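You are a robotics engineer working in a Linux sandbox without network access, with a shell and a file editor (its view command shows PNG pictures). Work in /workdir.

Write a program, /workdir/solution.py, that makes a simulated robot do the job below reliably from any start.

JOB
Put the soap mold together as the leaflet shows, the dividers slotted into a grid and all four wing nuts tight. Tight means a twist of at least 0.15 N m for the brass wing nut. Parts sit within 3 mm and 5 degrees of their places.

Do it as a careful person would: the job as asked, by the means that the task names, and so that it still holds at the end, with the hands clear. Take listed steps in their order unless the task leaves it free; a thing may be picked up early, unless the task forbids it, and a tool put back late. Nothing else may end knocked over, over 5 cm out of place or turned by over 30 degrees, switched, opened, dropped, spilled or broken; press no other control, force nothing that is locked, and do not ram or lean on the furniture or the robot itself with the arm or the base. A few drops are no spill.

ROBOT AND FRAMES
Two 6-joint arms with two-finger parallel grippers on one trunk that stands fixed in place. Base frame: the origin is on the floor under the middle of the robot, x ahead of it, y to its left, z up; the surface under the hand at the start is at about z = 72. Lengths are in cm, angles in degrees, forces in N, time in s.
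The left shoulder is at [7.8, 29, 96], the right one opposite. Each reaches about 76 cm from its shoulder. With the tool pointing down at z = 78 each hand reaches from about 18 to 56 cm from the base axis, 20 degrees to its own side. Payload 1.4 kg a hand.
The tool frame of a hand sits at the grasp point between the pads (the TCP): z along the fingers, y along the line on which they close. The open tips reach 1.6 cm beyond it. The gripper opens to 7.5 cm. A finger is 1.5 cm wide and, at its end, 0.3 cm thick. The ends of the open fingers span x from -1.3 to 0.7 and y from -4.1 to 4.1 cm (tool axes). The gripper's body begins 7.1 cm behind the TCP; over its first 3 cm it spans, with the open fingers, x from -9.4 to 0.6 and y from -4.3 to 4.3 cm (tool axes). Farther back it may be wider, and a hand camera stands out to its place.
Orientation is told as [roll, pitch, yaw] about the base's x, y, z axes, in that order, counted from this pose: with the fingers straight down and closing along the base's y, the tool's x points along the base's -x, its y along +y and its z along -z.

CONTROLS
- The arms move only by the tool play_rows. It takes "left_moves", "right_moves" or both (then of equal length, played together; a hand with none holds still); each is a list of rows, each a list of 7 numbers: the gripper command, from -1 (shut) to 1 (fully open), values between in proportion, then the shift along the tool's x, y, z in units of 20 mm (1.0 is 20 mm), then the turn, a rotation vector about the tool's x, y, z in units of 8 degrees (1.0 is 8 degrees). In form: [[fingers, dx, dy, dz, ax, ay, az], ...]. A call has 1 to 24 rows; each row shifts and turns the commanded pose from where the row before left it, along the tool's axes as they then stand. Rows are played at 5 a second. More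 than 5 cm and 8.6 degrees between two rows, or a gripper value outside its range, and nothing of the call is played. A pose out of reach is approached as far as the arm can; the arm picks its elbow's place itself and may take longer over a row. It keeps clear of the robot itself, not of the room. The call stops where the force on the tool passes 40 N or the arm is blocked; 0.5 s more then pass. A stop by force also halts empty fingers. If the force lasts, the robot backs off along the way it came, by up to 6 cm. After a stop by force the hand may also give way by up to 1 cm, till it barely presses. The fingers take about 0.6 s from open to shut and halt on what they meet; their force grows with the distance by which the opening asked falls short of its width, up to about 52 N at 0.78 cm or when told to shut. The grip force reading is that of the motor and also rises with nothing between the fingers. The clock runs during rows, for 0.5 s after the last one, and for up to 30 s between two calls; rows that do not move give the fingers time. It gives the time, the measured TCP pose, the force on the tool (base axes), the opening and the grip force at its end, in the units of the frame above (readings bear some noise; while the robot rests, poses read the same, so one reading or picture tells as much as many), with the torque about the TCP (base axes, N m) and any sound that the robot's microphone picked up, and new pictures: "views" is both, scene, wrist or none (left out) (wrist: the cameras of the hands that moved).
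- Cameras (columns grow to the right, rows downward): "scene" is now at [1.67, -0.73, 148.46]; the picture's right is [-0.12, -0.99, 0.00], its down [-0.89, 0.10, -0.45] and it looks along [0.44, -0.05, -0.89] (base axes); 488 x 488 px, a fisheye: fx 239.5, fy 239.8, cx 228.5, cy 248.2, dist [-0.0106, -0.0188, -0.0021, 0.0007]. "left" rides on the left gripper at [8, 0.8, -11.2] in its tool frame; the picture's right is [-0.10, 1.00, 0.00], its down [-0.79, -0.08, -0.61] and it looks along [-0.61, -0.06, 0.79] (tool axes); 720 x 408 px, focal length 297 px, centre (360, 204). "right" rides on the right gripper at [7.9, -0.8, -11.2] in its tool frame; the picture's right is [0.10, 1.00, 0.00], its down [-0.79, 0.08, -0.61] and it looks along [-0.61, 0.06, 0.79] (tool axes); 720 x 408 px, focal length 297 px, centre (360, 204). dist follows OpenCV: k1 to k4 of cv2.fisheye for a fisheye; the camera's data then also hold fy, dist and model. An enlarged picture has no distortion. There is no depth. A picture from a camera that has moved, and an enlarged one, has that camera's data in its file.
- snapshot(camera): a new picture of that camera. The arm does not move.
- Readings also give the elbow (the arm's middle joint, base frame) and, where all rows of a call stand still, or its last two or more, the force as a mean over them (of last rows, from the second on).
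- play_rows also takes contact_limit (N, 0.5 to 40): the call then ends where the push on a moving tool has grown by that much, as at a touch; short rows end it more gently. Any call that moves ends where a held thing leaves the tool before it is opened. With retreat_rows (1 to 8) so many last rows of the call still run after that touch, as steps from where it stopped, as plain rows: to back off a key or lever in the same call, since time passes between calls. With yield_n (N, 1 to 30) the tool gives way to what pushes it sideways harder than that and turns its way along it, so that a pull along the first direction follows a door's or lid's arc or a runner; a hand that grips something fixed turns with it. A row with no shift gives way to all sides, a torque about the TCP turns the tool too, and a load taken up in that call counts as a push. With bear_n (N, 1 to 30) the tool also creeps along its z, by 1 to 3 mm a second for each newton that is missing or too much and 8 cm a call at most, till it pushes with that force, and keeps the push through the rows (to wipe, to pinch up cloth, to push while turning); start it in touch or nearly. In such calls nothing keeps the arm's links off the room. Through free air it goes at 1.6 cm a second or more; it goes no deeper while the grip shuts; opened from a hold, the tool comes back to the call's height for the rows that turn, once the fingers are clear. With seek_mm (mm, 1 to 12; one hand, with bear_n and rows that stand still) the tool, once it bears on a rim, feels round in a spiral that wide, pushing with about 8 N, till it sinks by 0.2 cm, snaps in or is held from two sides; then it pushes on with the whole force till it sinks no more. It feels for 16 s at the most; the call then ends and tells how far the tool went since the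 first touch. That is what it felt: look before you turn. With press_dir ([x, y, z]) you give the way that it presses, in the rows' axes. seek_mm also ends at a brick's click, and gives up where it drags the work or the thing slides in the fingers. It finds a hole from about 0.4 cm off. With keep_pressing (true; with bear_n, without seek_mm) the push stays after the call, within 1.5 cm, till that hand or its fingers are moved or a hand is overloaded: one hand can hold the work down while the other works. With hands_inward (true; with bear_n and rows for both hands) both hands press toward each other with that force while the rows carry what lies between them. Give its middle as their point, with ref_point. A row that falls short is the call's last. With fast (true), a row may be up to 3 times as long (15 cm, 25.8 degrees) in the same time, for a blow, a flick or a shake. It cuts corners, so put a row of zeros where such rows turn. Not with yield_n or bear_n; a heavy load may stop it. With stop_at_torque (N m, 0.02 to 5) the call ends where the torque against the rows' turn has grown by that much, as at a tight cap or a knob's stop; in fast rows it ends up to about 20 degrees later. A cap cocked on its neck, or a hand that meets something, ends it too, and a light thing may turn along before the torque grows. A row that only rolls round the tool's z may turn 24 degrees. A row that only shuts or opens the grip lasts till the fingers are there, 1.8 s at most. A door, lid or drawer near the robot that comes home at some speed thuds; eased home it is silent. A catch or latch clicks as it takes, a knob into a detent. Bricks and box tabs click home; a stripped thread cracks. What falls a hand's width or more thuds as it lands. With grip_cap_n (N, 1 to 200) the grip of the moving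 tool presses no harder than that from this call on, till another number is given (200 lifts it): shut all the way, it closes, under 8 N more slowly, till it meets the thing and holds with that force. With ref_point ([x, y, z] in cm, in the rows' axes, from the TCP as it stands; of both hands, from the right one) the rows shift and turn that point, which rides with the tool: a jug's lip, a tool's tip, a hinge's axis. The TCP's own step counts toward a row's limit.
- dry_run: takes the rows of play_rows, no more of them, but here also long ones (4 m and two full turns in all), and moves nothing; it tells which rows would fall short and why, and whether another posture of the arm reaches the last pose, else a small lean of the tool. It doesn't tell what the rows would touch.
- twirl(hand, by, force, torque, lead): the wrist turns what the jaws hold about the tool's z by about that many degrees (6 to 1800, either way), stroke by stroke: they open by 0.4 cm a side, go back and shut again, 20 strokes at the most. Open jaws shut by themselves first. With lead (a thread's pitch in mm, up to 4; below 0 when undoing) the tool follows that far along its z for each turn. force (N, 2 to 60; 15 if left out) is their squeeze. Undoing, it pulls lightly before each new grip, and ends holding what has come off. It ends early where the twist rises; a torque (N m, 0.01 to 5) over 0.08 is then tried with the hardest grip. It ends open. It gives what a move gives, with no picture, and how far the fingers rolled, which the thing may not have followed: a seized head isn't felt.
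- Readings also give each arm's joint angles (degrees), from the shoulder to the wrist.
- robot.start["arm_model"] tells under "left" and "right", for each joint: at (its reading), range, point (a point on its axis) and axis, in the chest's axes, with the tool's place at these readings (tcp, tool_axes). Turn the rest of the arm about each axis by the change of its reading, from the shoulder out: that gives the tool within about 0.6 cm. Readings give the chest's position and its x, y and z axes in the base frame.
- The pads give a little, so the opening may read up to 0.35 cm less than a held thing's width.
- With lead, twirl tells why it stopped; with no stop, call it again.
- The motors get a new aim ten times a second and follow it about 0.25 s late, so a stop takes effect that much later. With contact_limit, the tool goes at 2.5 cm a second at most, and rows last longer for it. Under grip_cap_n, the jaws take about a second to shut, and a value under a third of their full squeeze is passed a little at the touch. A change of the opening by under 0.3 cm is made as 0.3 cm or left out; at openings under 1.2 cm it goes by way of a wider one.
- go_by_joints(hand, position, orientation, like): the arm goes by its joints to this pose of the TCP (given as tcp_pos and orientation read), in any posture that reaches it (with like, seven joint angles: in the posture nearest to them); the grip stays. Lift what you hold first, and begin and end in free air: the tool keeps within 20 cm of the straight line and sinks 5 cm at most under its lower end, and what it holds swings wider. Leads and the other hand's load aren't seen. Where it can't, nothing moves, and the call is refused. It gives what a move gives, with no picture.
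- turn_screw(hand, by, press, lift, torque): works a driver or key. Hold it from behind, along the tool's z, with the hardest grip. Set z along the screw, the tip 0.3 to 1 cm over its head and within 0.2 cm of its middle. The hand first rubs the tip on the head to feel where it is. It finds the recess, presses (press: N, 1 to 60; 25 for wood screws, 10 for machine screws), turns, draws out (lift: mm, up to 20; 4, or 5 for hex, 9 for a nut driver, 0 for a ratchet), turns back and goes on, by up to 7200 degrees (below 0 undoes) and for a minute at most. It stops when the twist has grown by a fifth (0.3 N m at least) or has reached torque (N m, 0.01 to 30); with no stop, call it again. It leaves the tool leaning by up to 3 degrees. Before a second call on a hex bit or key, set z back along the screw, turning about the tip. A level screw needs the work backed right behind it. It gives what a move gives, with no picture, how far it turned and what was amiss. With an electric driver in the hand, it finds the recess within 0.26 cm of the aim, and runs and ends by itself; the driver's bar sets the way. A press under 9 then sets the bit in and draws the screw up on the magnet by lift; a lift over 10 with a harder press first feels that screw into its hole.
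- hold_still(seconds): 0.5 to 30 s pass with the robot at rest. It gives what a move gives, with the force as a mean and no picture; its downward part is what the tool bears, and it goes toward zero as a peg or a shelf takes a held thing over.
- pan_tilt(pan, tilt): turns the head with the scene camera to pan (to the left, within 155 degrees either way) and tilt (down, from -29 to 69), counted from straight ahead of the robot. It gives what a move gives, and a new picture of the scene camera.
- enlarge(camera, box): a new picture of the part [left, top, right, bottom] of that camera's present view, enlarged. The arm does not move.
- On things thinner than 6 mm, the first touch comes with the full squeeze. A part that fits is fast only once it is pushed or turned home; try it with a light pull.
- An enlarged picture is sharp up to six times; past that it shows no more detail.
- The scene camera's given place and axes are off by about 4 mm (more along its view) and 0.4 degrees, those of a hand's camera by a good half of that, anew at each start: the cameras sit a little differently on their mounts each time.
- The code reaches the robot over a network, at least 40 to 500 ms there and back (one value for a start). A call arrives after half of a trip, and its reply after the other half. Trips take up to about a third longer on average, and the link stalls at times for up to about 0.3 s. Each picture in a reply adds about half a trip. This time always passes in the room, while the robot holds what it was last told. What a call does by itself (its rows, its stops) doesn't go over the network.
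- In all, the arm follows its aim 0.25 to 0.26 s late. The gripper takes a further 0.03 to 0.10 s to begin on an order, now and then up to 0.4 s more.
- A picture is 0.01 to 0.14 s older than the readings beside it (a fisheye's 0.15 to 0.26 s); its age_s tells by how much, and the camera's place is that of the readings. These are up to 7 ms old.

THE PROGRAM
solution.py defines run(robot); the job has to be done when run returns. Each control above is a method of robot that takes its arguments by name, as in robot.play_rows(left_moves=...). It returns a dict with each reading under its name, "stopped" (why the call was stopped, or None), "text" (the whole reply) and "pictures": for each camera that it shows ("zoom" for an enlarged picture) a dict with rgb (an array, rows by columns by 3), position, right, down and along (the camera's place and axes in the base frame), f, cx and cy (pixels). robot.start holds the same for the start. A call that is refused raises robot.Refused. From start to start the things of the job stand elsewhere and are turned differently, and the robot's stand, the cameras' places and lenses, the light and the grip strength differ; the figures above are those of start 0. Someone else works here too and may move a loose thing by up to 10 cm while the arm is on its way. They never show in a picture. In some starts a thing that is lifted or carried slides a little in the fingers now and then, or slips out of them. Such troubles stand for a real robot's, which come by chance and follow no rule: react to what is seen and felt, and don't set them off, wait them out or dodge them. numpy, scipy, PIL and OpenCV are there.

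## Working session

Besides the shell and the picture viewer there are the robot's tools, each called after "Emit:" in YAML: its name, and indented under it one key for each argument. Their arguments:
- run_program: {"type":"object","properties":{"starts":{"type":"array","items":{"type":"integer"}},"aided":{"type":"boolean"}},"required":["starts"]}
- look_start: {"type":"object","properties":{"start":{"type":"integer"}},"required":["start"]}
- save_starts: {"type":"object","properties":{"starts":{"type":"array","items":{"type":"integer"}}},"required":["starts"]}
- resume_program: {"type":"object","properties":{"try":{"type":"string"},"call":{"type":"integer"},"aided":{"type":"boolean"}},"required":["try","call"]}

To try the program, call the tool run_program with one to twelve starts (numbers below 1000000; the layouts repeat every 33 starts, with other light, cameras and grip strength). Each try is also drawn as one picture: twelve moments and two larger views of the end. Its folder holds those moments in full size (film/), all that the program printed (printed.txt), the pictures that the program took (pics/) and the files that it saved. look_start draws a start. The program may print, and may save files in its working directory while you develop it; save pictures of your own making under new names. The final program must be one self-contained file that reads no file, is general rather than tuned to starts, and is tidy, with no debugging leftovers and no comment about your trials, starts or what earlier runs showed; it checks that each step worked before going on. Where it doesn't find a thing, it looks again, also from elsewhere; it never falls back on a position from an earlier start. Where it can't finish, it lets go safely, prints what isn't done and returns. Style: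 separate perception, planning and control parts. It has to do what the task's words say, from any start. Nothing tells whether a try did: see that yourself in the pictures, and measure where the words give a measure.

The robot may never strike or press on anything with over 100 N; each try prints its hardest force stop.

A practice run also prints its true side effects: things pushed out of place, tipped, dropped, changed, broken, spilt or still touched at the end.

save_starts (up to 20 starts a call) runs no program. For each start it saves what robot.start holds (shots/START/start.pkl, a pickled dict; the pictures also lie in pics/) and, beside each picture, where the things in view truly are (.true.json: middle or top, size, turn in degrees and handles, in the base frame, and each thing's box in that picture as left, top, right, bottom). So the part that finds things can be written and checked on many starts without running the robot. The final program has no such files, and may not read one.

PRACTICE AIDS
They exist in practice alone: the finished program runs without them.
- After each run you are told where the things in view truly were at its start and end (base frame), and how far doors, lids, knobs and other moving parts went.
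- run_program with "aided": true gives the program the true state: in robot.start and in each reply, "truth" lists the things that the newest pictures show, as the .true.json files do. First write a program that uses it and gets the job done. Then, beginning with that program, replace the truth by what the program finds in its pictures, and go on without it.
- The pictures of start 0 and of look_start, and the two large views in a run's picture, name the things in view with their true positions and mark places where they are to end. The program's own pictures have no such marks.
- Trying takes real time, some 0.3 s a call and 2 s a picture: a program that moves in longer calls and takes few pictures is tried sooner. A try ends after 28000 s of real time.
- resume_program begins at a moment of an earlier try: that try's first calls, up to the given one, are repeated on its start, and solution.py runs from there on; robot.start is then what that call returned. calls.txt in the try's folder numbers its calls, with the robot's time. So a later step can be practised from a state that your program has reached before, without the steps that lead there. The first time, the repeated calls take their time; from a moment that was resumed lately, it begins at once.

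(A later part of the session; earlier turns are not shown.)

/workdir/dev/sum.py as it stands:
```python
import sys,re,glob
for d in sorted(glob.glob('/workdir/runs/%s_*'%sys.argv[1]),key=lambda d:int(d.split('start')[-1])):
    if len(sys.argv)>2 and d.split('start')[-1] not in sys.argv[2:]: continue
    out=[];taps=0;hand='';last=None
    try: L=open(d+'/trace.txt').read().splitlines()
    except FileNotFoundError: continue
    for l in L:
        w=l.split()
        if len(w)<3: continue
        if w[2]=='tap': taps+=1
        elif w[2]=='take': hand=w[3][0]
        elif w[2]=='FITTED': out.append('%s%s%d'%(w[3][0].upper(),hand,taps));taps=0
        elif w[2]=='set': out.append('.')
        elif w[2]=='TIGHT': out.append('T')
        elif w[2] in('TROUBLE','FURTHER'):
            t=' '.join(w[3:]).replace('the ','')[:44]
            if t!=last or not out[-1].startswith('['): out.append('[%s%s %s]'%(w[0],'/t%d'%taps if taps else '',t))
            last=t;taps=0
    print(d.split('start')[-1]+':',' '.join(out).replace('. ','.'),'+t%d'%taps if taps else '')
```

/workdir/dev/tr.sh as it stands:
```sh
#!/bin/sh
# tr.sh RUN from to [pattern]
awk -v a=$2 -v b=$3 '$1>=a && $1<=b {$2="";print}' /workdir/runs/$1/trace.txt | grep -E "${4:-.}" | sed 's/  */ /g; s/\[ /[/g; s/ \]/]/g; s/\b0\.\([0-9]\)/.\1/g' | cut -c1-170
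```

Emit:
run_program:
  starts: [37,42,45,34,85,77,79,47,48,49,50,51]
  aided: true

```text
start 37: the program ran to its end; ended at 2020 s after 1125 calls; force stops 0; side effects: none; picture: runs/044_start37/film.png
truly, at the start (base frame, cm): long mold wall middle [45.5, 6.5, 74.5], turned -3.0 degrees; short mold wall middle [57.9, -38.3, 74.5], turned 81.0 degrees; dark clamp bar middle [47.6, -58.6, 72.6], turned -135.0 degrees; long mold wall middle [57.1, 13.3, 74.5], turned 4.0 degrees; short mold wall middle [64.9, -39.1, 74.5], turned -78.0 degrees; dark clamp bar middle [34.0, 34.1, 72.6], turned -66.0 degrees; long white divider middle [53.4, 26.6, 75.0], turned 6.0 degrees; long white divider middle [53.9, 22.4, 75.0], turned 6.0 degrees; short green divider middle [47.1, -32.6, 75.0], turned -21.0 degrees; short green divider middle [45.6, -36.6, 75.0], turned -21.0 degrees; short green divider middle [44.1, -40.5, 75.0], turned -21.0 degrees; short green divider middle [42.7, -44.4, 75.0], turned -21.0 degrees; brass wing nut middle [72.9, 7.0, 72.7], turned -7.0 degrees; brass wing nut middle [38.3, -23.0, 72.7], turned -94.0 degrees; brass wing nut middle [35.5, -1.8, 72.7], turned 48.0 degrees; brass wing nut middle [34.3, -9.2, 72.7], turned -153.0 degrees
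truly, at the end (base frame, cm): long mold wall middle [28.0, -11.8, 76.9], turned 88.0 degrees; dark clamp bar middle [36.0, -23.4, 80.0], turned 178.0 degrees; long mold wall middle [44.7, -12.3, 76.9], turned -92.0 degrees; short mold wall middle [36.0, -23.4, 76.9], turned 178.0 degrees; dark clamp bar middle [36.6, -0.8, 80.0], turned -2.0 degrees; long white divider middle [38.8, -12.1, 76.6], turned -92.0 degrees; long white divider middle [33.8, -12.0, 76.6], turned -92.0 degrees; short green divider middle [36.4, -5.5, 76.6], turned -2.0 degrees; short green divider middle [36.4, -9.9, 76.6], turned -2.0 degrees; short green divider middle [36.3, -14.2, 76.6], turned -2.0 degrees; short green divider middle [36.2, -18.6, 76.6], turned -2.0 degrees; brass wing nut middle [27.4, -23.1, 82.1], turned 98.0 degrees; turner motor middle [43.0, 64.5, 75.8], turned -90.0 degrees; brown setting egg middle [42.7, 73.0, 75.8], turned -90.0 degrees; white setting egg middle [42.7, 80.5, 75.8], turned -90.0 degrees; wide divider holder middle [44.2, -38.4, 73.0], turned -110.0 degrees
The mold is together and all four wing nuts are tight.
wall 2565 s, cpu 307 s, 1126 calls

start 42: the program ran to its end; ended at 1239 s after 620 calls; force stops 0; side effects: none; picture: runs/044_start42/film.png
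truly, at the start (base frame, cm): long mold wall middle [56.5, 22.2, 74.5], turned -5.0 degrees; short mold wall middle [59.1, -27.2, 74.5], turned 73.0 degrees; dark clamp bar middle [46.5, -38.5, 72.6], turned 179.0 degrees; long mold wall middle [60.5, 28.0, 74.5], turned -1.0 degrees; short mold wall middle [67.5, -24.3, 74.5], turned 82.0 degrees; dark clamp bar middle [67.6, 52.1, 72.6], turned -53.0 degrees; long white divider middle [52.3, 39.3, 75.0], turned 0.0 degrees; long white divider middle [52.3, 35.1, 75.0], turned 0.0 degrees; short green divider middle [45.6, -19.7, 75.0], turned 1.0 degrees; short green divider middle [45.7, -23.9, 75.0], turned 1.0 degrees; short green divider middle [45.7, -28.1, 75.0], turned 1.0 degrees; short green divider middle [45.8, -32.3, 75.0], turned 1.0 degrees; brass wing nut middle [38.6, -2.8, 72.7], turned -36.0 degrees; brass wing nut middle [26.1, -7.3, 72.7], turned 179.0 degrees; brass wing nut middle [30.3, 6.5, 72.7], turned 132.0 degrees; brass wing nut middle [39.1, 9.9, 72.7], turned -68.0 degrees
truly, at the end (base frame, cm): long mold wall middle [25.9, 0.1, 76.9], turned 92.0 degrees; short mold wall middle [34.8, -10.9, 76.9], turned -178.0 degrees; dark clamp bar middle [34.7, -10.9, 80.0], turned -178.0 degrees; long mold wall middle [42.6, 0.8, 76.9], turned -88.0 degrees; short mold wall middle [33.7, 11.8, 76.9], turned 2.0 degrees; dark clamp bar middle [33.8, 11.7, 80.0], turned -178.0 degrees; long white divider middle [36.7, 0.4, 76.6], turned -87.0 degrees; long white divider middle [31.8, 0.2, 76.6], turned -87.0 degrees; short green divider middle [34.1, 2.5, 76.6], turned 3.0 degrees; short green divider middle [34.4, -1.8, 76.6], turned 3.0 degrees; short green divider middle [34.6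, -6.1, 76.6], turned 3.0 degrees; short green divider middle [33.9, 6.8, 76.6], turned 3.0 degrees; brass wing nut middle [26.1, -11.2, 82.1], turned 124.0 degrees; brass wing nut middle [43.3, -10.6, 82.1], turned 125.0 degrees; brass wing nut middle [42.4, 12.0, 82.1], turned 55.0 degrees; brass wing nut middle [25.2, 11.3, 82.1], turned -101.0 degrees
The mold is together and all four wing nuts are tight.
wall 1697 s, cpu 149 s, 621 calls

start 45: the program ran to its end; ended at 1877 s after 933 calls; force stops 0; side effects: none; picture: runs/044_start45/film.png
truly, at the start (base frame, cm): long mold wall middle [52.7, 27.9, 74.5], turned -6.0 degrees; short mold wall middle [55.5, -23.6, 74.5], turned -96.0 degrees; dark clamp bar middle [30.9, -31.9, 72.6], turned 100.0 degrees; long mold wall middle [53.0, 33.6, 74.5], turned 0.0 degrees; short mold wall middle [69.9, -20.4, 74.5], turned 14.0 degrees; dark clamp bar middle [48.2, 51.4, 72.6], turned -180.0 degrees; long white divider middle [46.5, 45.1, 75.0], turned 2.0 degrees; long white divider middle [46.7, 40.9, 75.0], turned 2.0 degrees; short green divider middle [44.1, -13.7, 75.0], turned 5.0 degrees; short green divider middle [44.4, -17.8, 75.0], turned 5.0 degrees; short green divider middle [44.8, -22.0, 75.0], turned 5.0 degrees; short green divider middle [45.1, -26.2, 75.0], turned 5.0 degrees; brass wing nut middle [35.4, 27.9, 72.7], turned -26.0 degrees; brass wing nut middle [37.6, 0.2, 72.7], turned -15.0 degrees; brass wing nut middle [68.3, 8.6, 72.7], turned -94.0 degrees; brass wing nut middle [28.9, -18.5, 72.7], turned 130.0 degrees
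truly, at the end (base frame, cm): long mold wall middle [26.0, 6.5, 76.9], turned 90.0 degrees; dark clamp bar middle [34.4, -4.8, 80.0], turned -180.0 degrees; long mold wall middle [42.7, 6.5, 76.9], turned -90.0 degrees; short mold wall middle [34.2, 17.8, 76.9], turned 0.0 degrees; dark clamp bar middle [34.3, 17.8, 80.0], turned -180.0 degrees; long white divider middle [36.7, 6.4, 76.6], turned -90.0 degrees; long white divider middle [31.8, 6.4, 76.6], turned -90.0 degrees; short green divider middle [34.2, 12.9, 76.6], turned 0.0 degrees; short green divider middle [34.2, 8.6, 76.6], turned 0.0 degrees; short green divider middle [34.3, 4.2, 76.6], turned 0.0 degrees; short green divider middle [34.3, -0.1, 76.6], turned 0.0 degrees; brass wing nut middle [42.9, 17.8, 82.1], turned -116.0 degrees; brass wing nut middle [25.8, -4.8, 82.1], turned -45.0 degrees; brass wing nut middle [25.7, 17.8, 82.1], turned 52.0 degrees; brass wing nut middle [43.0, -4.8, 82.1], turned 134.0 degrees; narrow divider holder middle [46.6, 43.1, 73.0], turned -89.0 degrees
The mold is together and all four wing nuts are tight.
wall 2287 s, cpu 245 s, 934 calls

start 34: the program ran to its end; ended at 1242 s after 614 calls; force stops 0; side effects: none; picture: runs/044_start34/film.png
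truly, at the start (base frame, cm): long mold wall middle [53.5, 7.7, 74.5], turned -5.0 degrees; short mold wall middle [76.3, -38.8, 74.5], turned -8.0 degrees; dark clamp bar middle [36.0, -35.4, 72.6], turned 92.0 degrees; long mold wall middle [60.6, 14.7, 74.5], turned -1.0 degrees; short mold wall middle [44.5, -53.0, 74.5], turned 7.0 degrees; dark clamp bar middle [46.7, 36.2, 72.6], turned -172.0 degrees; long white divider middle [55.6, 28.8, 75.0], turned 1.0 degrees; long white divider middle [55.7, 24.6, 75.0], turned 1.0 degrees; short green divider middle [49.4, -32.6, 75.0], turned 8.0 degrees; short green divider middle [50.0, -36.8, 75.0], turned 8.0 degrees; short green divider middle [50.5, -40.9, 75.0], turned 8.0 degrees; short green divider middle [51.1, -45.1, 75.0], turned 8.0 degrees; brass wing nut middle [32.4, -17.0, 72.7], turned -30.0 degrees; brass wing nut middle [39.6, -6.0, 72.7], turned 84.0 degrees; brass wing nut middle [31.1, -27.2, 72.7], turned 130.0 degrees; brass wing nut middle [35.4, 6.6, 72.7], turned -177.0 degrees
truly, at the end (base frame, cm): long mold wall middle [26.4, -3.2, 76.9], turned 86.0 degrees; short mold wall middle [33.9, -15.1, 76.9], turned 176.0 degrees; dark clamp bar middle [33.9, -15.0, 80.0], turned -3.0 degrees; long mold wall middle [43.0, -4.3, 76.9], turned -94.0 degrees; short mold wall middle [35.4, 7.5, 76.9], turned -4.0 degrees; dark clamp bar middle [35.4, 7.6, 80.0], turned 177.0 degrees; long white divider middle [37.1, -4.0, 76.6], turned -94.0 degrees; long white divider middle [32.2, -3.7, 76.6], turned -94.0 degrees; short green divider middle [34.5, -6.0, 76.6], turned -3.0 degrees; short green divider middle [34.8, -1.7, 76.6], turned -3.0 degrees; short green divider middle [34.2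, -10.3, 76.6], turned -3.0 degrees; short green divider middle [35.0, 2.6, 76.6], turned -3.0 degrees; brass wing nut middle [26.9, 8.1, 82.1], turned -146.0 degrees; brass wing nut middle [25.4, -14.4, 82.1], turned 25.0 degrees; brass wing nut middle [42.6, -15.6, 82.1], turned 94.0 degrees; brass wing nut middle [44.0, 7.0, 82.1], turned 48.0 degrees
The mold is together and all four wing nuts are tight.
wall 1691 s, cpu 171 s, 615 calls

start 85: the program ran to its end; ended at 1217 s after 714 calls; force stops 0; side effects: none; picture: runs/044_start85/film.png
truly, at the start (base frame, cm): long mold wall middle [51.9, 17.9, 74.5], turned -6.0 degrees; short mold wall middle [46.3, -44.2, 74.5], turned 179.0 degrees; dark clamp bar middle [51.4, -55.4, 72.6], turned -179.0 degrees; long mold wall middle [55.4, 24.5, 74.5], turned 2.0 degrees; short mold wall middle [73.5, -41.1, 74.5], turned 60.0 degrees; dark clamp bar middle [41.7, 41.3, 72.6], turned 106.0 degrees; long white divider middle [59.4, 35.6, 75.0], turned 11.0 degrees; long white divider middle [60.2, 31.4, 75.0], turned 11.0 degrees; short green divider middle [43.2, -25.0, 75.0], turned -8.0 degrees; short green divider middle [42.6, -29.1, 75.0], turned -8.0 degrees; short green divider middle [42.0, -33.3, 75.0], turned -8.0 degrees; short green divider middle [41.5, -37.4, 75.0], turned -8.0 degrees; brass wing nut middle [34.8, 5.6, 72.7], turned -59.0 degrees; brass wing nut middle [29.6, -15.0, 72.7], turned 16.0 degrees; brass wing nut middle [26.9, 13.1, 72.7], turned 110.0 degrees; brass wing nut middle [69.4, -6.7, 72.7], turned -129.0 degrees
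truly, at the end (base frame, cm): long mold wall middle [45.0, -1.1, 76.9], turned -92.0 degrees; short mold wall middle [36.2, -12.1, 76.9], turned 178.0 degrees; dark clamp bar middle [36.2, -12.0, 80.0], turned 178.0 degrees; long mold wall middle [28.3, -0.4, 76.9], turned 88.0 degrees; short mold wall middle [37.0, 10.6, 76.9], turned -2.0 degrees; dark clamp bar middle [37.0, 10.5, 80.0], turned 178.0 degrees; long white divider middle [34.1, -0.7, 76.6], turned -92.0 degrees; long white divider middle [39.0, -0.9, 76.6], turned -92.0 degrees; short green divider middle [36.6, 1.3, 76.6], turned -2.0 degrees; short green divider middle [36.5, -3.0, 76.6], turned -2.0 degrees; short green divider middle [36.4, -7.3, 76.6], turned -2.0 degrees; short green divider middle [36.7, 5.6, 76.6], turned -2.0 degrees; brass wing nut middle [28.4, 10.9, 82.1], turned 74.0 degrees; brass wing nut middle [45.6, 10.2, 82.1], turned 74.0 degrees; turner motor middle [43.0, 74.5, 75.8], turned -90.0 degrees; wide divider holder middle [42.3, -31.1, 73.0], turned -98.0 degrees
The mold is together and all four wing nuts are tight.
wall 1729 s, cpu 177 s, 715 calls

start 77: the program ran to its end; ended at 1145 s after 611 calls; force stops 0; side effects: none; picture: runs/044_start77/film.png
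truly, at the start (base frame, cm): long mold wall middle [52.9, 22.5, 74.5], turned 174.0 degrees; short mold wall middle [65.6, -32.4, 74.5], turned -130.0 degrees; dark clamp bar middle [47.8, -43.3, 72.6], turned -11.0 degrees; long mold wall middle [55.5, 28.9, 74.5], turned -4.0 degrees; short mold wall middle [33.2, -28.0, 74.5], turned -111.0 degrees; dark clamp bar middle [39.0, 49.6, 72.6], turned 35.0 degrees; long white divider middle [52.0, 39.1, 75.0], turned 0.0 degrees; long white divider middle [52.0, 34.9, 75.0], turned 0.0 degrees; short green divider middle [46.5, -19.4, 75.0], turned 2.0 degrees; short green divider middle [46.7, -23.6, 75.0], turned 2.0 degrees; short green divider middle [46.8, -27.8, 75.0], turned 2.0 degrees; short green divider middle [46.9, -32.0, 75.0], turned 2.0 degrees; brass wing nut middle [32.7, -9.4, 72.7], turned 80.0 degrees; brass wing nut middle [29.8, 21.9, 72.7], turned 73.0 degrees; brass wing nut middle [24.6, -10.3, 72.7], turned -3.0 degrees; brass wing nut middle [29.1, 5.6, 72.7], turned -150.0 degrees
truly, at the end (base frame, cm): long mold wall middle [27.7, -1.4, 76.9], turned 92.0 degrees; short mold wall middle [35.7, 10.2, 76.9], turned 2.0 degrees; dark clamp bar middle [36.3, -12.5, 80.0], turned 2.0 degrees; long mold wall middle [44.4, -0.9, 76.9], turned -88.0 degrees; dark clamp bar middle [35.7, 10.1, 80.0], turned 2.0 degrees; long white divider middle [38.5, -1.2, 76.6], turned -88.0 degrees; long white divider middle [33.6, -1.3, 76.6], turned -88.0 degrees; short green divider middle [36.0, 0.9, 76.6], turned 2.0 degrees; short green divider middle [36.1, -3.4, 76.6], turned 2.0 degrees; short green divider middle [36.2, -7.7, 76.6], turned 2.0 degrees; short green divider middle [35.8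, 5.2, 76.6], turned 2.0 degrees; brass wing nut middle [44.3, 10.3, 82.1], turned 43.0 degrees; brass wing nut middle [27.8, -12.7, 82.1], turned -82.0 degrees; brass wing nut middle [27.1, 9.8, 82.1], turned -138.0 degrees; turner motor middle [43.0, 79.5, 75.8], turned -90.0 degrees
The mold is together and all four wing nuts are tight.
wall 1587 s, cpu 136 s, 612 calls

start 79: the program ran to its end; ended at 1274 s after 761 calls; force stops 0; side effects: none; picture: runs/044_start79/film.png
truly, at the start (base frame, cm): long mold wall middle [54.0, 17.9, 74.5], turned -1.0 degrees; short mold wall middle [65.7, -49.6, 74.5], turned 151.0 degrees; dark clamp bar middle [32.0, -25.4, 72.6], turned -98.0 degrees; long mold wall middle [52.2, 23.1, 74.5], turned -5.0 degrees; short mold wall middle [70.4, -29.8, 74.5], turned -86.0 degrees; dark clamp bar middle [61.0, 45.2, 72.6], turned -40.0 degrees; long white divider middle [52.0, 34.1, 75.0], turned 0.0 degrees; long white divider middle [52.0, 29.9, 75.0], turned 0.0 degrees; short green divider middle [52.3, -25.2, 75.0], turned -7.0 degrees; short green divider middle [51.8, -29.4, 75.0], turned -7.0 degrees; short green divider middle [51.3, -33.5, 75.0], turned -7.0 degrees; short green divider middle [50.8, -37.7, 75.0], turned -7.0 degrees; brass wing nut middle [38.4, 12.9, 72.7], turned -126.0 degrees; brass wing nut middle [40.4, 5.4, 72.7], turned 112.0 degrees; brass wing nut middle [33.3, 10.8, 72.7], turned -126.0 degrees; brass wing nut middle [53.7, -43.8, 72.7], turned -18.0 degrees
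truly, at the end (base frame, cm): long mold wall middle [28.2, 1.0, 76.9], turned 88.0 degrees; short mold wall middle [36.1, -10.7, 76.9], turned 178.0 degrees; dark clamp bar middle [36.1, -10.6, 80.0], turned 178.0 degrees; long mold wall middle [44.9, 0.4, 76.9], turned -92.0 degrees; short mold wall middle [36.9, 12.0, 76.9], turned -2.0 degrees; dark clamp bar middle [36.9, 12.0, 80.0], turned -2.0 degrees; long white divider middle [34.1, 0.7, 76.6], turned -92.0 degrees; long white divider middle [39.0, 0.6, 76.6], turned -92.0 degrees; short green divider middle [36.6, 2.8, 76.6], turned -2.0 degrees; short green divider middle [36.2, -5.8, 76.6], turned -2.0 degrees; short green divider middle [36.8, 7.1, 76.6], turned -2.0 degrees; short green divider middle [36.4, -1.5, 76.6], turned -2.0 degrees; brass wing nut middle [45.5, 11.7, 82.1], turned -131.0 degrees; brass wing nut middle [28.4, 12.3, 82.1], turned 38.0 degrees; turner motor middle [43.0, 74.5, 75.8], turned -90.0 degrees; brown setting egg middle [42.7, 83.0, 75.8], turned -90.0 degrees
The mold is together and all four wing nuts are tight.
wall 1739 s, cpu 198 s, 762 calls

start 47: the program ran to its end; ended at 1640 s after 825 calls; force stops 0; side effects: none; picture: runs/044_start47/film.png
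truly, at the start (base frame, cm): long mold wall middle [43.5, 14.1, 74.5], turned -2.0 degrees; short mold wall middle [80.4, -34.9, 74.5], turned 119.0 degrees; dark clamp bar middle [55.0, -47.6, 72.6], turned -9.0 degrees; long mold wall middle [46.7, 18.8, 74.5], turned -2.0 degrees; short mold wall middle [50.8, -55.9, 74.5], turned 178.0 degrees; dark clamp bar middle [70.5, 35.8, 72.6], turned 112.0 degrees; long white divider middle [48.1, 29.4, 75.0], turned 9.0 degrees; long white divider middle [48.8, 25.3, 75.0], turned 9.0 degrees; short green divider middle [56.2, -27.9, 75.0], turned 15.0 degrees; short green divider middle [57.3, -32.0, 75.0], turned 15.0 degrees; short green divider middle [58.4, -36.0, 75.0], turned 15.0 degrees; short green divider middle [59.5, -40.1, 75.0], turned 15.0 degrees; brass wing nut middle [34.1, -1.9, 72.7], turned -79.0 degrees; brass wing nut middle [40.1, 3.2, 72.7], turned -125.0 degrees; brass wing nut middle [41.6, -9.2, 72.7], turned 137.0 degrees; brass wing nut middle [39.3, -24.5, 72.7], turned 23.0 degrees
truly, at the end (base frame, cm): long mold wall middle [27.6, -2.4, 76.9], turned 90.0 degrees; short mold wall middle [36.0, 8.9, 76.9], turned 0.0 degrees; dark clamp bar middle [36.0, -13.7, 80.0], turned 0.0 degrees; long mold wall middle [44.3, -2.5, 76.9], turned -90.0 degrees; dark clamp bar middle [36.0, 8.9, 80.0], turned 0.0 degrees; long white divider middle [38.4, -2.5, 76.6], turned -90.0 degrees; long white divider middle [33.5, -2.5, 76.6], turned -90.0 degrees; short green divider middle [35.9, -9.0, 76.6], turned 0.0 degrees; short green divider middle [35.9, -4.7, 76.6], turned 0.0 degrees; short green divider middle [35.9, 3.9, 76.6], turned 0.0 degrees; short green divider middle [36.0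, -0.3, 76.6], turned 0.0 degrees; brass wing nut middle [44.7, 8.9, 82.1], turned -118.0 degrees; turner motor middle [48.0, 69.5, 75.8], turned -90.0 degrees
The mold is together and all four wing nuts are tight.
wall 2159 s, cpu 229 s, 826 calls

start 48: the program ran to its end; ended at 1035 s after 600 calls; force stops 0; side effects: none; picture: runs/044_start48/film.png
truly, at the start (base frame, cm): long mold wall middle [55.7, 28.5, 74.5], turned 174.0 degrees; short mold wall middle [65.0, -21.8, 74.5], turned -80.0 degrees; dark clamp bar middle [41.6, -40.3, 72.6], turned -173.0 degrees; long mold wall middle [57.7, 56.0, 74.5], turned -22.0 degrees; short mold wall middle [71.5, -39.8, 74.5], turned 13.0 degrees; dark clamp bar middle [57.8, 45.2, 72.6], turned 2.0 degrees; long white divider middle [57.0, 39.3, 75.0], turned 1.0 degrees; long white divider middle [57.2, 35.1, 75.0], turned 1.0 degrees; short green divider middle [44.0, -18.5, 75.0], turned 8.0 degrees; short green divider middle [44.5, -22.6, 75.0], turned 8.0 degrees; short green divider middle [45.1, -26.8, 75.0], turned 8.0 degrees; short green divider middle [45.7, -31.0, 75.0], turned 8.0 degrees; brass wing nut middle [40.0, 0.9, 72.7], turned 53.0 degrees; brass wing nut middle [46.0, 19.3, 72.7], turned 121.0 degrees; brass wing nut middle [32.8, 17.2, 72.7], turned -60.0 degrees; brass wing nut middle [41.8, 9.8, 72.7], turned 125.0 degrees
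truly, at the end (base frame, cm): long mold wall middle [28.2, 0.0, 76.9], turned 91.0 degrees; short mold wall middle [36.8, -11.2, 76.9], turned -179.0 degrees; dark clamp bar middle [36.7, -11.1, 80.0], turned -178.0 degrees; long mold wall middle [44.8, 0.3, 76.9], turned -89.0 degrees; short mold wall middle [36.2, 11.5, 76.9], turned 1.0 degrees; dark clamp bar middle [36.2, 11.5, 80.0], turned 2.0 degrees; long white divider middle [38.9, 0.1, 76.6], turned -88.0 degrees; long white divider middle [34.0, 0.0, 76.6], turned -88.0 degrees; short green divider middle [36.2, 6.6, 76.6], turned 1.0 degrees; short green divider middle [36.4, 2.2, 76.6], turned 2.0 degrees; short green divider middle [36.6, -2.1, 76.6], turned 2.0 degrees; short green divider middle [36.7, -6.4, 76.6], turned 2.0 degrees; brass wing nut middle [28.1, -11.3, 82.1], turned -163.0 degrees; brass wing nut middle [44.8, 11.7, 82.1], turned 52.0 degrees; brass wing nut middle [27.6, 11.3, 82.1], turned -114.0 degrees
The mold is together and all four wing nuts are tight.
wall 1455 s, cpu 179 s, 601 calls

start 49: the program ran to its end; ended at 1190 s after 679 calls; force stops 0; side effects: none; picture: runs/044_start49/film.png
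truly, at the start (base frame, cm): long mold wall middle [55.0, 14.5, 74.5], turned -1.0 degrees; short mold wall middle [69.1, -22.5, 74.5], turned -99.0 degrees; dark clamp bar middle [40.5, -53.9, 72.6], turned -78.0 degrees; long mold wall middle [49.1, 19.6, 74.5], turned 0.0 degrees; short mold wall middle [65.1, -38.4, 74.5], turned 42.0 degrees; dark clamp bar middle [64.1, 38.5, 72.6], turned -17.0 degrees; long white divider middle [52.0, 29.1, 75.0], turned 0.0 degrees; long white divider middle [52.0, 24.9, 75.0], turned 0.0 degrees; short green divider middle [45.3, -27.0, 75.0], turned -7.0 degrees; short green divider middle [44.8, -31.1, 75.0], turned -7.0 degrees; short green divider middle [44.3, -35.3, 75.0], turned -7.0 degrees; short green divider middle [43.7, -39.5, 75.0], turned -7.0 degrees; brass wing nut middle [69.4, -3.9, 72.7], turned 76.0 degrees; brass wing nut middle [36.3, -1.6, 72.7], turned -106.0 degrees; brass wing nut middle [37.9, -10.6, 72.7], turned 145.0 degrees; brass wing nut middle [30.8, 4.1, 72.7], turned 111.0 degrees
truly, at the end (base frame, cm): long mold wall middle [42.7, -3.1, 76.9], turned -92.0 degrees; short mold wall middle [34.6, 8.6, 76.9], turned -2.0 degrees; dark clamp bar middle [34.0, -14.0, 80.0], turned -2.0 degrees; long mold wall middle [26.0, -2.5, 76.9], turned -92.0 degrees; short mold wall middle [33.9, -14.1, 76.9], turned 178.0 degrees; dark clamp bar middle [34.7, 8.5, 80.0], turned -2.0 degrees; long white divider middle [31.8, -2.8, 76.6], turned -92.0 degrees; long white divider middle [36.7, -3.0, 76.6], turned -92.0 degrees; short green divider middle [34.4, 3.6, 76.6], turned -2.0 degrees; short green divider middle [34.3, -0.7, 76.6], turned -2.0 degrees; short green divider middle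 [34.1, -5.0, 76.6], turned -2.0 degrees; short green divider middle [34.0, -9.3, 76.6], turned -2.0 degrees; brass wing nut middle [25.3, -13.7, 82.1], turned -49.0 degrees; brass wing nut middle [26.2, 8.9, 82.1], turned 143.0 degrees; brass wing nut middle [43.3, 8.2, 82.1], turned 62.0 degrees; turner motor middle [43.0, 69.5, 75.8], turned -90.0 degrees
The mold is together and all four wing nuts are tight.
wall 1644 s, cpu 199 s, 680 calls

start 50: the program ran to its end; ended at 1222 s after 645 calls; force stops 0; side effects: none; picture: runs/044_start50/film.png
truly, at the start (base frame, cm): long mold wall middle [38.0, 12.6, 74.5], turned -7.0 degrees; short mold wall middle [77.8, -38.7, 74.5], turned 129.0 degrees; dark clamp bar middle [25.4, -32.2, 72.6], turned 87.0 degrees; long mold wall middle [53.5, 37.5, 74.5], turned -13.0 degrees; short mold wall middle [63.0, -46.1, 74.5], turned -104.0 degrees; dark clamp bar middle [52.0, 29.8, 72.6], turned -4.0 degrees; long white divider middle [52.3, 24.4, 75.0], turned -1.0 degrees; long white divider middle [52.3, 20.2, 75.0], turned -1.0 degrees; short green divider middle [46.1, -35.1, 75.0], turned 27.0 degrees; short green divider middle [48.0, -38.9, 75.0], turned 27.0 degrees; short green divider middle [49.9, -42.6, 75.0], turned 27.0 degrees; short green divider middle [51.8, -46.4, 75.0], turned 27.0 degrees; brass wing nut middle [31.8, -1.3, 72.7], turned -107.0 degrees; brass wing nut middle [28.1, -7.4, 72.7], turned 53.0 degrees; brass wing nut middle [36.9, -15.0, 72.7], turned -151.0 degrees; brass wing nut middle [68.9, -36.2, 72.7], turned -177.0 degrees
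truly, at the end (base frame, cm): long mold wall middle [26.3, -4.9, 76.9], turned 87.0 degrees; short mold wall middle [34.2, -16.6, 76.9], turned 178.0 degrees; dark clamp bar middle [35.1, 6.0, 80.0], turned -2.0 degrees; long mold wall middle [43.0, -5.6, 76.9], turned -92.0 degrees; short mold wall middle [35.1, 6.1, 76.9], turned -2.0 degrees; dark clamp bar middle [34.2, -16.6, 80.0], turned -2.0 degrees; long white divider middle [37.2, -5.4, 76.6], turned -92.0 degrees; long white divider middle [32.3, -5.2, 76.6], turned -92.0 degrees; short green divider middle [34.8, -3.2, 76.6], turned -2.0 degrees; short green divider middle [34.6, -7.5, 76.6], turned -2.0 degrees; short green divider middle [34.4, -11.8, 76.6], turned -2.0 degrees; short green divider middle [35.0, 1.2, 76.6], turned -2.0 degrees; brass wing nut middle [43.7, 5.7, 82.1], turned 38.0 degrees; brass wing nut middle [25.5, -16.2, 82.1], turned 118.0 degrees; turner motor middle [43.0, 64.5, 75.8], turned -90.0 degrees; brown setting egg middle [42.7, 73.0, 75.8], turned -90.0 degrees
The mold is together and all four wing nuts are tight.
wall 1693 s, cpu 179 s, 646 calls

start 51: the program ran to its end; ended at 1016 s after 545 calls; force stops 0; side effects: none; picture: runs/044_start51/film.png
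truly, at the start (base frame, cm): long mold wall middle [53.8, 16.6, 74.5], turned -3.0 degrees; short mold wall middle [60.1, -26.6, 74.5], turned 113.0 degrees; dark clamp bar middle [56.9, -49.2, 72.6], turned -111.0 degrees; long mold wall middle [41.7, 24.0, 74.5], turned -1.0 degrees; short mold wall middle [71.3, -32.8, 74.5], turned -72.0 degrees; dark clamp bar middle [45.9, 42.5, 72.6], turned -9.0 degrees; long white divider middle [55.3, 35.3, 75.0], turned 2.0 degrees; long white divider middle [55.4, 31.1, 75.0], turned 2.0 degrees; short green divider middle [41.5, -24.9, 75.0], turned 3.0 degrees; short green divider middle [41.7, -29.1, 75.0], turned 3.0 degrees; short green divider middle [41.9, -33.3, 75.0], turned 3.0 degrees; short green divider middle [42.1, -37.5, 75.0], turned 3.0 degrees; brass wing nut middle [33.0, -3.6, 72.7], turned 63.0 degrees; brass wing nut middle [33.1, 14.9, 72.7], turned -32.0 degrees; brass wing nut middle [39.5, -10.6, 72.7], turned 145.0 degrees; brass wing nut middle [37.0, 4.9, 72.7], turned 145.0 degrees
truly, at the end (base frame, cm): long mold wall middle [44.2, -0.6, 76.9], turned -90.0 degrees; dark clamp bar middle [35.9, -12.0, 80.0], turned -180.0 degrees; long mold wall middle [27.5, -0.7, 76.9], turned 90.0 degrees; short mold wall middle [35.8, 10.7, 76.9], turned 0.0 degrees; dark clamp bar middle [35.8, 10.7, 80.0], turned 0.0 degrees; long white divider middle [33.3, -0.8, 76.6], turned -90.0 degrees; long white divider middle [38.3, -0.7, 76.6], turned -90.0 degrees; short green divider middle [35.8, 5.8, 76.6], turned 0.0 degrees; short green divider middle [35.8, 1.4, 76.6], turned 0.0 degrees; short green divider middle [35.8, -7.3, 76.6], turned 0.0 degrees; brass wing nut middle [44.4,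 10.7, 82.1], turned -142.0 degrees; brass wing nut middle [44.5, -11.9, 82.1], turned 99.0 degrees; turner motor middle [43.0, 74.5, 75.8], turned -90.0 degrees; wide divider holder middle [41.7, -30.4, 73.0], turned -87.0 degrees; brown setting egg middle [42.7, 83.0, 75.8], turned -90.0 degrees
The mold is together and all four wing nuts are tight.
wall 1425 s, cpu 154 s, 546 calls
```

```bash
cd /workdir; cp -r dev/src dev/bak/src_044; python3 dev/sum.py 044; for d in runs/044_*; do echo "$d: $(grep -E ' DROP | drag |hand over' $d/trace.txt | awk '{printf "%s:%s-%s ", $1,$3,$4}')"; done
```

```text
34: [24 long wall has slipped out of fingers] .[60 nut is not where it was] ...Ll1 Ll3 Sr2 [215 short wall has slipped out of fingers] .Sr2 Wl1 [291 white divider has slipped out of fingers] Wl8 Gr4 Gr2 Gr2 Gr2 [440 bar has slipped out of fingers] Br6 Bl13 Nl1 T [547 nut has slipped out of fingers] Nr1 T Nl2 T Nl2 T T T T 
37: [17 nut is not where it was] ...Lr4 Ll6 [225/t47 short wall does not go into its seat] Sr1 .Sr18 Wl1 [324 white divider has slipped out of fingers] Wl1 Gr4 Gr2 Gr2 Gr2 [446 bar has slipped out of fingers] Br7 Bl3 Nr1 T .Nr5 T .[601 nut has slipped out of fingers] [632 nut is not where it was] .Nr8 T [953 nut did not come to sit well in fingers] [966 nut is not where it was] ...Nr37 T T T T 
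42: ....Ll1 .Ll6 Sr1 .Sl47 Wl1 Wl2 [341 green divider has slipped out of fingers] Gr2 Gr2 Gr2 Gr2 Br3 [458 bar has slipped out of fingers] Bl10 Nl3 T Nr1 T Nr1 T [593 nut has slipped out of fingers] Nl1 T T T T 
45: .Ll2 .Ll4 [114 short wall has slipped out of fingers] Sr3 .Sl3 Wl10 [229 white divider has slipped out of fingers] Wl1 Gr3 [286 green divider has slipped out of fingers] Gr2 Gr2 Gr2 Br1 Bl31 .Nr2 T .Nl1 T ...[592 nut did not come to sit well in fingers] [601 a path leaves arm's reach] [613 nut is not where it was] .[658 nut has slipped out of fingers] .....Nr1 T [809 nut is not where it was] [847 nut did not come to sit well in fingers] [865 nut is not where it was] Nl6 T T T T 
47: ...Ll2 .Lr3 [165 short wall has slipped out of fingers] Sr1 .Sr2 [241 white divider has slipped out of fingers] Wl1 Wl1 [297 green divider has slipped out of fingers] Gr2 Gr2 Gr2 Gr2 [399 bar has slipped out of fingers] Br2 .Bl2 Nr26 T [528 nut is not where it was] Nl3 T Nr1 T .[607 nut has slipped out of fingers] .........Nr9 T T T T 
48: ..[67 nut did not come to sit well in fingers] ..[137 long wall has slipped out of fingers] Ll2 Ll1 [205 short wall has slipped out of fingers] Sr2 Sr1 Wl2 Wl1 Gr2 Gr2 Gr2 Gr2 [376 bar has slipped out of fingers] Br15 Bl1 Nl1 T [473 nut has slipped out of fingers] .Nr1 T Nl2 T ..Nl1 T T T T 
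49: ...Ll1 [123 long wall has slipped out of fingers] Ll1 .Sr1 .[231 short wall has slipped out of fingers] Sl1 [272 white divider has slipped out of fingers] Wl10 Wl2 Gr2 Gr2 Gr2 [391 green divider is not where it was] Gr2 [432 bar has slipped out of fingers] Br3 Bl2 [486 nut is not where it was] Nr1 T Nl3 T .Nr1 T [585 nut is not where it was] [626 nut has slipped out of fingers] .Nr3 T T T T 
50: ...[105 long wall has slipped out of fingers] Lr2 Ll2 [176 short wall has slipped out of fingers] Sr1 .Sr7 Wl1 Wl1 Gr2 Gr3 Gr2 Gr2 Br1 [412 bar has slipped out of fingers] Bl10 Nr1 T .Nl1 T Nr9 T ...Nr7 T T T T 
51: ....[123 long wall has slipped out of fingers] Ll1 .Ll1 [199 short wall has slipped out of fingers] Sr2 Sr2 [259 white divider has slipped out of fingers] Wl1 Wl2 Gr2 Gr2 Gr3 Gr2 Bl1 Br1 Nr1 T .[475 nut has slipped out of fingers] Nl3 T Nr1 T Nr3 T T T T 
77: ..[69 nut has slipped out of fingers] .Ll1 Ll1 Sr13 [188 short wall has slipped out of fingers] .Sl34 Wl1 Wl1 [327 green divider has slipped out of fingers] Gr2 Gr2 Gr2 Gr2 Br2 [440 bar has slipped out of fingers] Bl18 Nl1 T [524 nut has slipped out of fingers] Nr1 T Nl1 T .Nr1 T T T T 
79: ..[77 nut has slipped out of fingers] .[110 nut is not where it was] .Ll1 .Ll2 Sr1 .Sr1 [266 white divider has slipped out of fingers] Wl1 Wl1 Gr2 [354 green divider has slipped out of fingers] Gr2 Gr2 Gr2 Br3 [449 bar has slipped out of fingers] Bl8 Nl3 T ...Nr1 T Nl10 T .....Nr7 T T T T 
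85: [29 nut has slipped out of fingers] ...Ll1 .Ll3 [172 short wall has slipped out of fingers] Sr11 .[313/t47 short wall does not go into its seat] Sl1 [335 white divider has slipped out of fingers] Wl1 Wl1 [389 green divider has slipped out of fingers] Gr2 Gr2 Gr2 Gr2 Bl18 Br1 Nl2 T .[592 a path leaves arm's reach] .Nr1 T [645 nut is not where it was] Nl1 T .Nr3 T T T T 
runs/044_start34: 24:DROP-long 215:DROP-short 291:DROP-white 315:hand-over 440:DROP-bar 547:DROP-nut 
runs/044_start37: 324:DROP-white 446:DROP-bar 601:DROP-nut 616:or-drag 619:drag-right 646:or-drag 728:or-drag 731:drag-right 731:or-drag 736:drag-left 751:or-drag 755:drag-left 770:or-drag 774:drag-left 789:or-drag 793:drag-left 808:or-drag 812:drag-left 827:or-drag 831:drag-left 846:or-drag 850:drag-left 865:or-drag 869:drag-left 936:or-drag 939:or-drag 963:or-drag 976:or-drag 979:drag-right 
runs/044_start42: 341:DROP-green 458:DROP-bar 472:or-drag 485:hand-over 593:DROP-nut 
runs/044_start45: 114:DROP-short 229:DROP-white 286:DROP-green 602:or-drag 605:drag-right 658:DROP-nut 795:or-drag 800:drag-left 815:or-drag 819:drag-left 834:or-drag 853:or-drag 857:drag-left 871:or-drag 875:drag-left 889:or-drag 894:drag-left 
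runs/044_start47: 165:DROP-short 241:DROP-white 297:DROP-green 399:DROP-bar 607:DROP-nut 
runs/044_start48: 137:DROP-long 205:DROP-short 376:DROP-bar 473:DROP-nut 
runs/044_start49: 123:DROP-long 146:hand-over 231:DROP-short 272:DROP-white 432:DROP-bar 572:or-drag 576:drag-right 591:or-drag 595:drag-right 626:DROP-nut 
runs/044_start50: 105:DROP-long 176:DROP-short 201:hand-over 412:DROP-bar 
runs/044_start51: 123:DROP-long 199:DROP-short 259:DROP-white 475:DROP-nut 
runs/044_start77: 327:DROP-green 440:DROP-bar 524:DROP-nut 
runs/044_start79: 77:DROP-nut 97:or-drag 102:drag-left 266:DROP-white 307:hand-over 354:DROP-green 449:DROP-bar 
runs/044_start85: 29:DROP-nut 172:DROP-short 335:DROP-white 389:DROP-green 
```

```bash
cd /workdir; sh dev/tr.sh 044_start37 725 1010 'plan|drag|now|TROUBLE|take|found|shut' | cut -c1-200
```

```text
728 take right nut [-1.09 1.4 0. 0. 0. 29.05] skew [0. 0. 0.]
728 plan nut inf [72.63 8.4 72.76]
728 or drag 6.01
731 drag right nut [-2.44 -.13 -.39] [2.5 -4.33 0.] [0. 0. 55.95] ([49.5, -37.6, 74.2], -159.0, 136)
731 plan nut 12.63 [48.57 -41.4 72.74]
731 or drag 7.74
736 drag left nut [.2 -.4 .03] [-11.28 4.1 0.] [55. 0. -107.96] ([72.9, 7.0, 72.7], -7.0, 90)
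741 dragged [.31 .07 -.9 .05 -.48 .09] [3.0, -.6, -2.9]
745 TROUBLE the nut is not where it was
751 found 0 nut [72.01 8.12 72.72] -.0
751 plan nut 12.63 [48.57 -41.4 72.74]
751 or drag 7.54
755 drag left nut [.37 .37 .05] [-11.28 4.1 0.] [-45. 0. 91.66] ([72.2, 7.0, 72.7], -7.0, 90)
760 dragged [.27 -.1 -1.1 -.36 -.04 .06] [3.2, -2.5, -2.9]
764 TROUBLE the nut is not where it was
770 found 0 nut [71.43 8.02 72.71] -.0
770 plan nut 12.63 [48.57 -41.4 72.74]
770 or drag 7.4
774 drag left nut [.22 .55 .02] [-11.28 4.1 0.] [-45. 0. 91.43] ([71.5, 7.0, 72.7], -3.0, 90)
779 dragged [.23 -.16 -.82 -.02 0. .17] [3.1, -2.1, -2.5]
783 TROUBLE the nut is not where it was
789 found 0 nut [70.5 8.05 72.73] -.1
789 plan nut 12.63 [48.57 -41.4 72.74]
789 or drag 7.35
793 drag left nut [.35 .28 .03] [-11.28 4.1 0.] [-45. 0. 71.2] ([70.9, 6.9, 72.7], .0, 90)
798 dragged [.39 -.17 -.61 .07 -.02 .1] [5.5, -2.0, -2.9]
802 TROUBLE the nut is not where it was
808 found 0 nut [70.17 7.99 72.71] .0
808 plan nut 12.63 [48.57 -41.4 72.74]
808 or drag 7.33
812 drag left nut [.1 -.24 .01] [-11.28 4.1 0.] [45. 0. -108.93] ([70.3, 6.9, 72.7], 1.0, 90)
817 dragged [.1 -.02 -.63 -.16 .22 -.28] [5.7, -2.1, -3.7]
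821 TROUBLE the nut is not where it was
827 found 0 nut [70.09 7.98 72.7] .0
827 plan nut 12.63 [48.57 -41.4 72.74]
827 or drag 7.32
831 drag left nut [.1 -.27 .01] [-11.28 4.1 0.] [45. -0. -108.96] ([70.3, 6.9, 72.7], 1.0, 90)
836 dragged [.02 .03 -.81 .13 .06 -.1] [3.2, -1.1, -2.6]
840 TROUBLE the nut is not where it was
846 found 0 nut [69.75 8.03 72.7] .0
846 plan nut 12.63 [48.57 -41.4 72.74]
846 or drag 7.3
850 drag left nut [.08 -.21 .01] [-11.28 4.1 0.] [45. 0. -109.01] ([69.9, 7.0, 72.7], 3.0, 90)
855 dragged [.26 .05 -.92 -.11 .26 .15] [3.7, -.6, -2.9]
859 TROUBLE the nut is not where it was
865 found 0 nut [69.19 8.15 72.72] .0
865 plan nut 9.09 [69.19 8.15 72.72]
865 or drag 7.27
869 drag left nut [.02 -.28 .01] [-11.28 4.1 0.] [45. 0. -109.07] ([69.4, 7.1, 72.7], 4.0, 90)
874 dragged [.02 -.33 -.69 -.02 -.02 -.47] [5.9, -1.4, -5.2]
878 TROUBLE the nut is not where it was
884 found 0 nut [68.68 8.31 72.71] .0
884 plan nut 8.22 [68.68 8.31 72.71]
888 take left nut [.29 0. .03 .94 -18.55 -.42] skew [0. 0. -15.]
895 shut .9 [-.31 -.1 -.08]
904 plan nut .72 [33.31 8.18 72.01]
910 take right nut [.37 .01 0. 0. 0. .4] skew [0. 0. 0.]
916 shut 1.36 [.04 -.13 -.1]
936 plan nut 12.9 [48.57 -41.4 72.74]
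936 or drag inf
939 take right nut [-.3 .77 .39 -18.39 30.66 -102.67] skew [0. 0. 30.]
939 plan nut 12.58 [48.27 -40.62 73.13]
939 or drag inf
943 take right nut [1.03 -.31 -.4 -40.42 31.86 -169.02] skew [-7.37 -13.11 -14.91]
943 plan nut 3.4 [49.3 -40.93 72.72]
946 take right nut [.12 -.11 0. 11.38 -2.83 -1.42] skew [0. 0. 0.]
951 shut 1.34 [.02 -.04 -.06]
953 TROUBLE the nut did not come to sit well in the fingers
963 found 2 nut [52.22 -37.54 73.13] -.5
963 plan nut inf [52.22 -37.54 73.13]
963 or drag 6.57
966 TROUBLE the nut is not where it was
976 found 2 nut [51.28 -36.83 73.13] -.5
976 plan nut 13.89 [51.28 -36.83 73.13]
976 or drag 6.86
979 drag right nut [.03 .57 -.39] [2.5 -4.33 0.] [0. 0. 61.42] ([49.7, -37.7, 74.2], -165.0, 135)
986 dragged [-1.24 2.39 -1.11 3.65 2.93 .25] [-6.1, 5.7, 7.1]
990 now [.4 -4.2 -.44] ([52.5, -40.7, 72.7], -55.0, 90)
990 plan nut 2.92 [51.69 -41.03 72.68]
994 take right nut [.21 -.33 -.06 16.82 7.72 2.6] skew [0. 0. 0.]
998 shut 1.01 [-.03 .1 .12]
1009 plan nut 7.9 [57.61 -36.09 73.13]
```

```bash
cd /workdir; sh dev/tr.sh 044_start37 135 235 'take|align|tap|home|TROUBLE|FITTED' | cut -c1-130 | awk 'NR<26 || NR>50'
```

```text
137 align .71 .7 [-.02 .13 -.24 .09 .13 -.42] [-.06 .06 .14] err [.02 .15 .02] t1 -37.0
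138 tap False [0. 0. 0. 0.] [0. 0. 0. 0.] [.12 .1 -.15 -0.] .07 err [-0. .12 .1] t1
139 tap False [-.01 -.05 -.08 .01] [.07 .06 -0. -0.] [.02 -.1 -.09 -.01] -.0 err [-0. .13 -.04] t1
140 tap False [-.01 -.02 -.12 .01] [.08 .04 -0. -.01] [-.01 -.03 -.04 .03] -.12 err [.07 .2 -.09] t0
141 tap False [-0. .01 -.09 0.] [.08 .03 -0. -0.] [-.15 .08 -.03 -.03] -.07 err [.03 .22 -.08] t0
142 tap False [0. 0. -.07 0.] [.05 .05 -0. -.01] [-.01 -.09 -.02 -.03] -.05 err [-.03 .15 -.06] t0
144 tap True [.01 .07 -.04 .01] [.05 .03 0. -.01] [-0. .06 -.48 .01] 1.1 err [-.09 .12 .07] t0
145 home 0 [-.01 -.11 .17 -.02 -.11 .12] [-4.9, 3.7, .5] err [-.15 .13 .1] t0
149 FITTED long wall ([44.7, -12.4, 76.9], -92.0, 0)
155 take right short wall [.02 -.3 0. 0. 0. -.39] skew [0. 0. 0.]
162 align .69 .7 [.22 -.48 -.08 .22 -.49 -.11] [.12 .12 -.07] err [.04 -.01 .01] t1 -12.0
163 tap False [0. 0. 0. 0.] [0. 0. 0. 0.] [.16 -.22 -.11 .01] .08 err [.07 -.12 -.01] t1
164 tap False [.03 -0. -.05 .01] [.1 -.13 -0. .01] [-.08 -.15 -.05 .02] -.01 err [.04 .05 -.05] t0
165 tap False [.03 0. -.08 .01] [.05 -.18 -0. .01] [.01 -.04 -.04 .01] -.04 err [-.07 -.06 -.14] t1
166 tap False [.02 .02 -.05 0.] [.05 -.19 -0. .01] [.12 .1 -.03 .01] -.03 err [-.06 -.12 -.13] t1
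167 tap False [0. .01 -.04 0.] [.07 -.18 -0. .02] [.02 .1 -.05 0.] -.0 err [.04 -.11 -.15] t1
168 tap False [0. -.01 -.05 0.] [.07 -.16 -0. .02] [.05 -0. -.08 -.02] .02 err [.07 -.12 -.18] t1
169 tap False [-.02 -.01 -.05 .01] [.07 -.15 0. .01] [-.19 -.01 -.13 -0.] .07 err [.03 -.01 -.13] t0
170 tap False [.01 -.01 -.05 .01] [.05 -.13 -0. .01] [.02 -.03 -.12 .02] .06 err [.04 -.15 -.22] t1
173 align .7 .7 [-.17 -.15 -.1 -.17 -.19 -.15] [.1 .22 -.08] err [.05 -.07 .11] t0 -13.0
174 tap False [0. 0. -.06 0.] [.06 -.11 -0. .01] [.02 .07 .19 -0.] -.27 err [.02 .06 .19] t0
175 tap False [0. -.02 -.05 0.] [.04 -.1 0. .01] [.12 .08 .12 -.01] -.18 err [.02 -.04 .12] t0
176 tap False [-.02 -.02 -.05 0.] [.05 -.09 0. 0.] [.13 .17 .12 .01] -.2 err [-.08 .05 .12] t0
177 tap False [-.03 -.02 -.05 0.] [.07 -.05 0. .01] [.14 .16 .12 -.02] -.19 err [-.07 .03 .12] t0
178 tap False [-.02 -.03 -.04 .01] [.13 0. 0. 0.] [-.15 -.09 .06 .03] -.1 err [-.04 .1 .06] t0
210 tap False [.2 -.1 .04 -.02] [.09 -.02 -0. .02] [.41 -.07 .1 0.] -.08 err [-.01 -.1 .1] t0
211 tap False [.04 -.05 .04 .04] [.13 -.03 -0. .02] [.03 -.06 -.03 .02] .06 err [.02 -.08 .07] t0
212 tap False [-.11 .16 .04 -.02] [.13 -.04 -0. .01] [.06 .39 .13 -.03] -.13 err [-.06 -.03 .13] t0
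213 tap False [-.11 .14 .04 -.01] [.18 -.01 0. .01] [-.05 .21 .08 -.01] -.05 err [.04 -.02 .08] t0
214 tap False [.02 -.03 .05 .12] [.19 .02 0. .01] [.02 -.08 .04 .13] -.01 err [.12 -.1 .04] t0
217 align .7 .71 [-.02 -.04 0. -.02 .07 -.21] [.09 .26 1.18] err [0. 0. .14] t1 -12.0
218 tap False [-.09 .02 .05 -.11] [.2 .03 0. .01] [.02 -.12 0. -.09] .02 err [-0. .07 .1] t1
219 tap False [-.22 .08 .04 -.04] [.2 .01 0. .01] [-.18 -.08 .15 -.06] -.12 err [-0. .1 .05] t0
220 tap False [-.17 .11 .05 -.01] [.23 -0. 0. .01] [-.11 .03 .14 -.03] -.12 err [-.03 .01 .14] t0
221 tap False [.19 -.1 .05 -.02] [.22 -.05 0. 0.] [.12 -.12 .01 -.01] .02 err [-0. -.04 .11] t0
222 tap False [-.17 .11 .05 -.01] [.21 -.08 0. .01] [-.18 .08 .1 -.01] -.06 err [0. .07 .1] t0
223 tap False [-.11 -.01 .05 -.22] [.21 -.09 0. 0.] [-.21 .02 .09 -.18] -.04 err [.07 .1 .09] t0
224 tap False [.07 -.04 .05 .05] [.18 -.08 0. .01] [.07 -.07 .02 .06] .01 err [-.05 .01 .12] t0
225 TROUBLE the short wall does not go into its seat
229 align .72 .71 [.2 -.03 .46 .2 -.01 .47] [-0. -.02 .32] err [-.01 -.02 .07] t1 -11.0
232 tap True [0. 0. 0. 0.] [0. 0. 0. 0.] [-.01 -.08 -.15 .01] 1.19 err [.01 -.09 .11] t0
233 home 0 [.02 -.07 .16 .02 -.03 .17] [1.3, 1.2, 2.7] err [-.09 .05 .07] t0
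```

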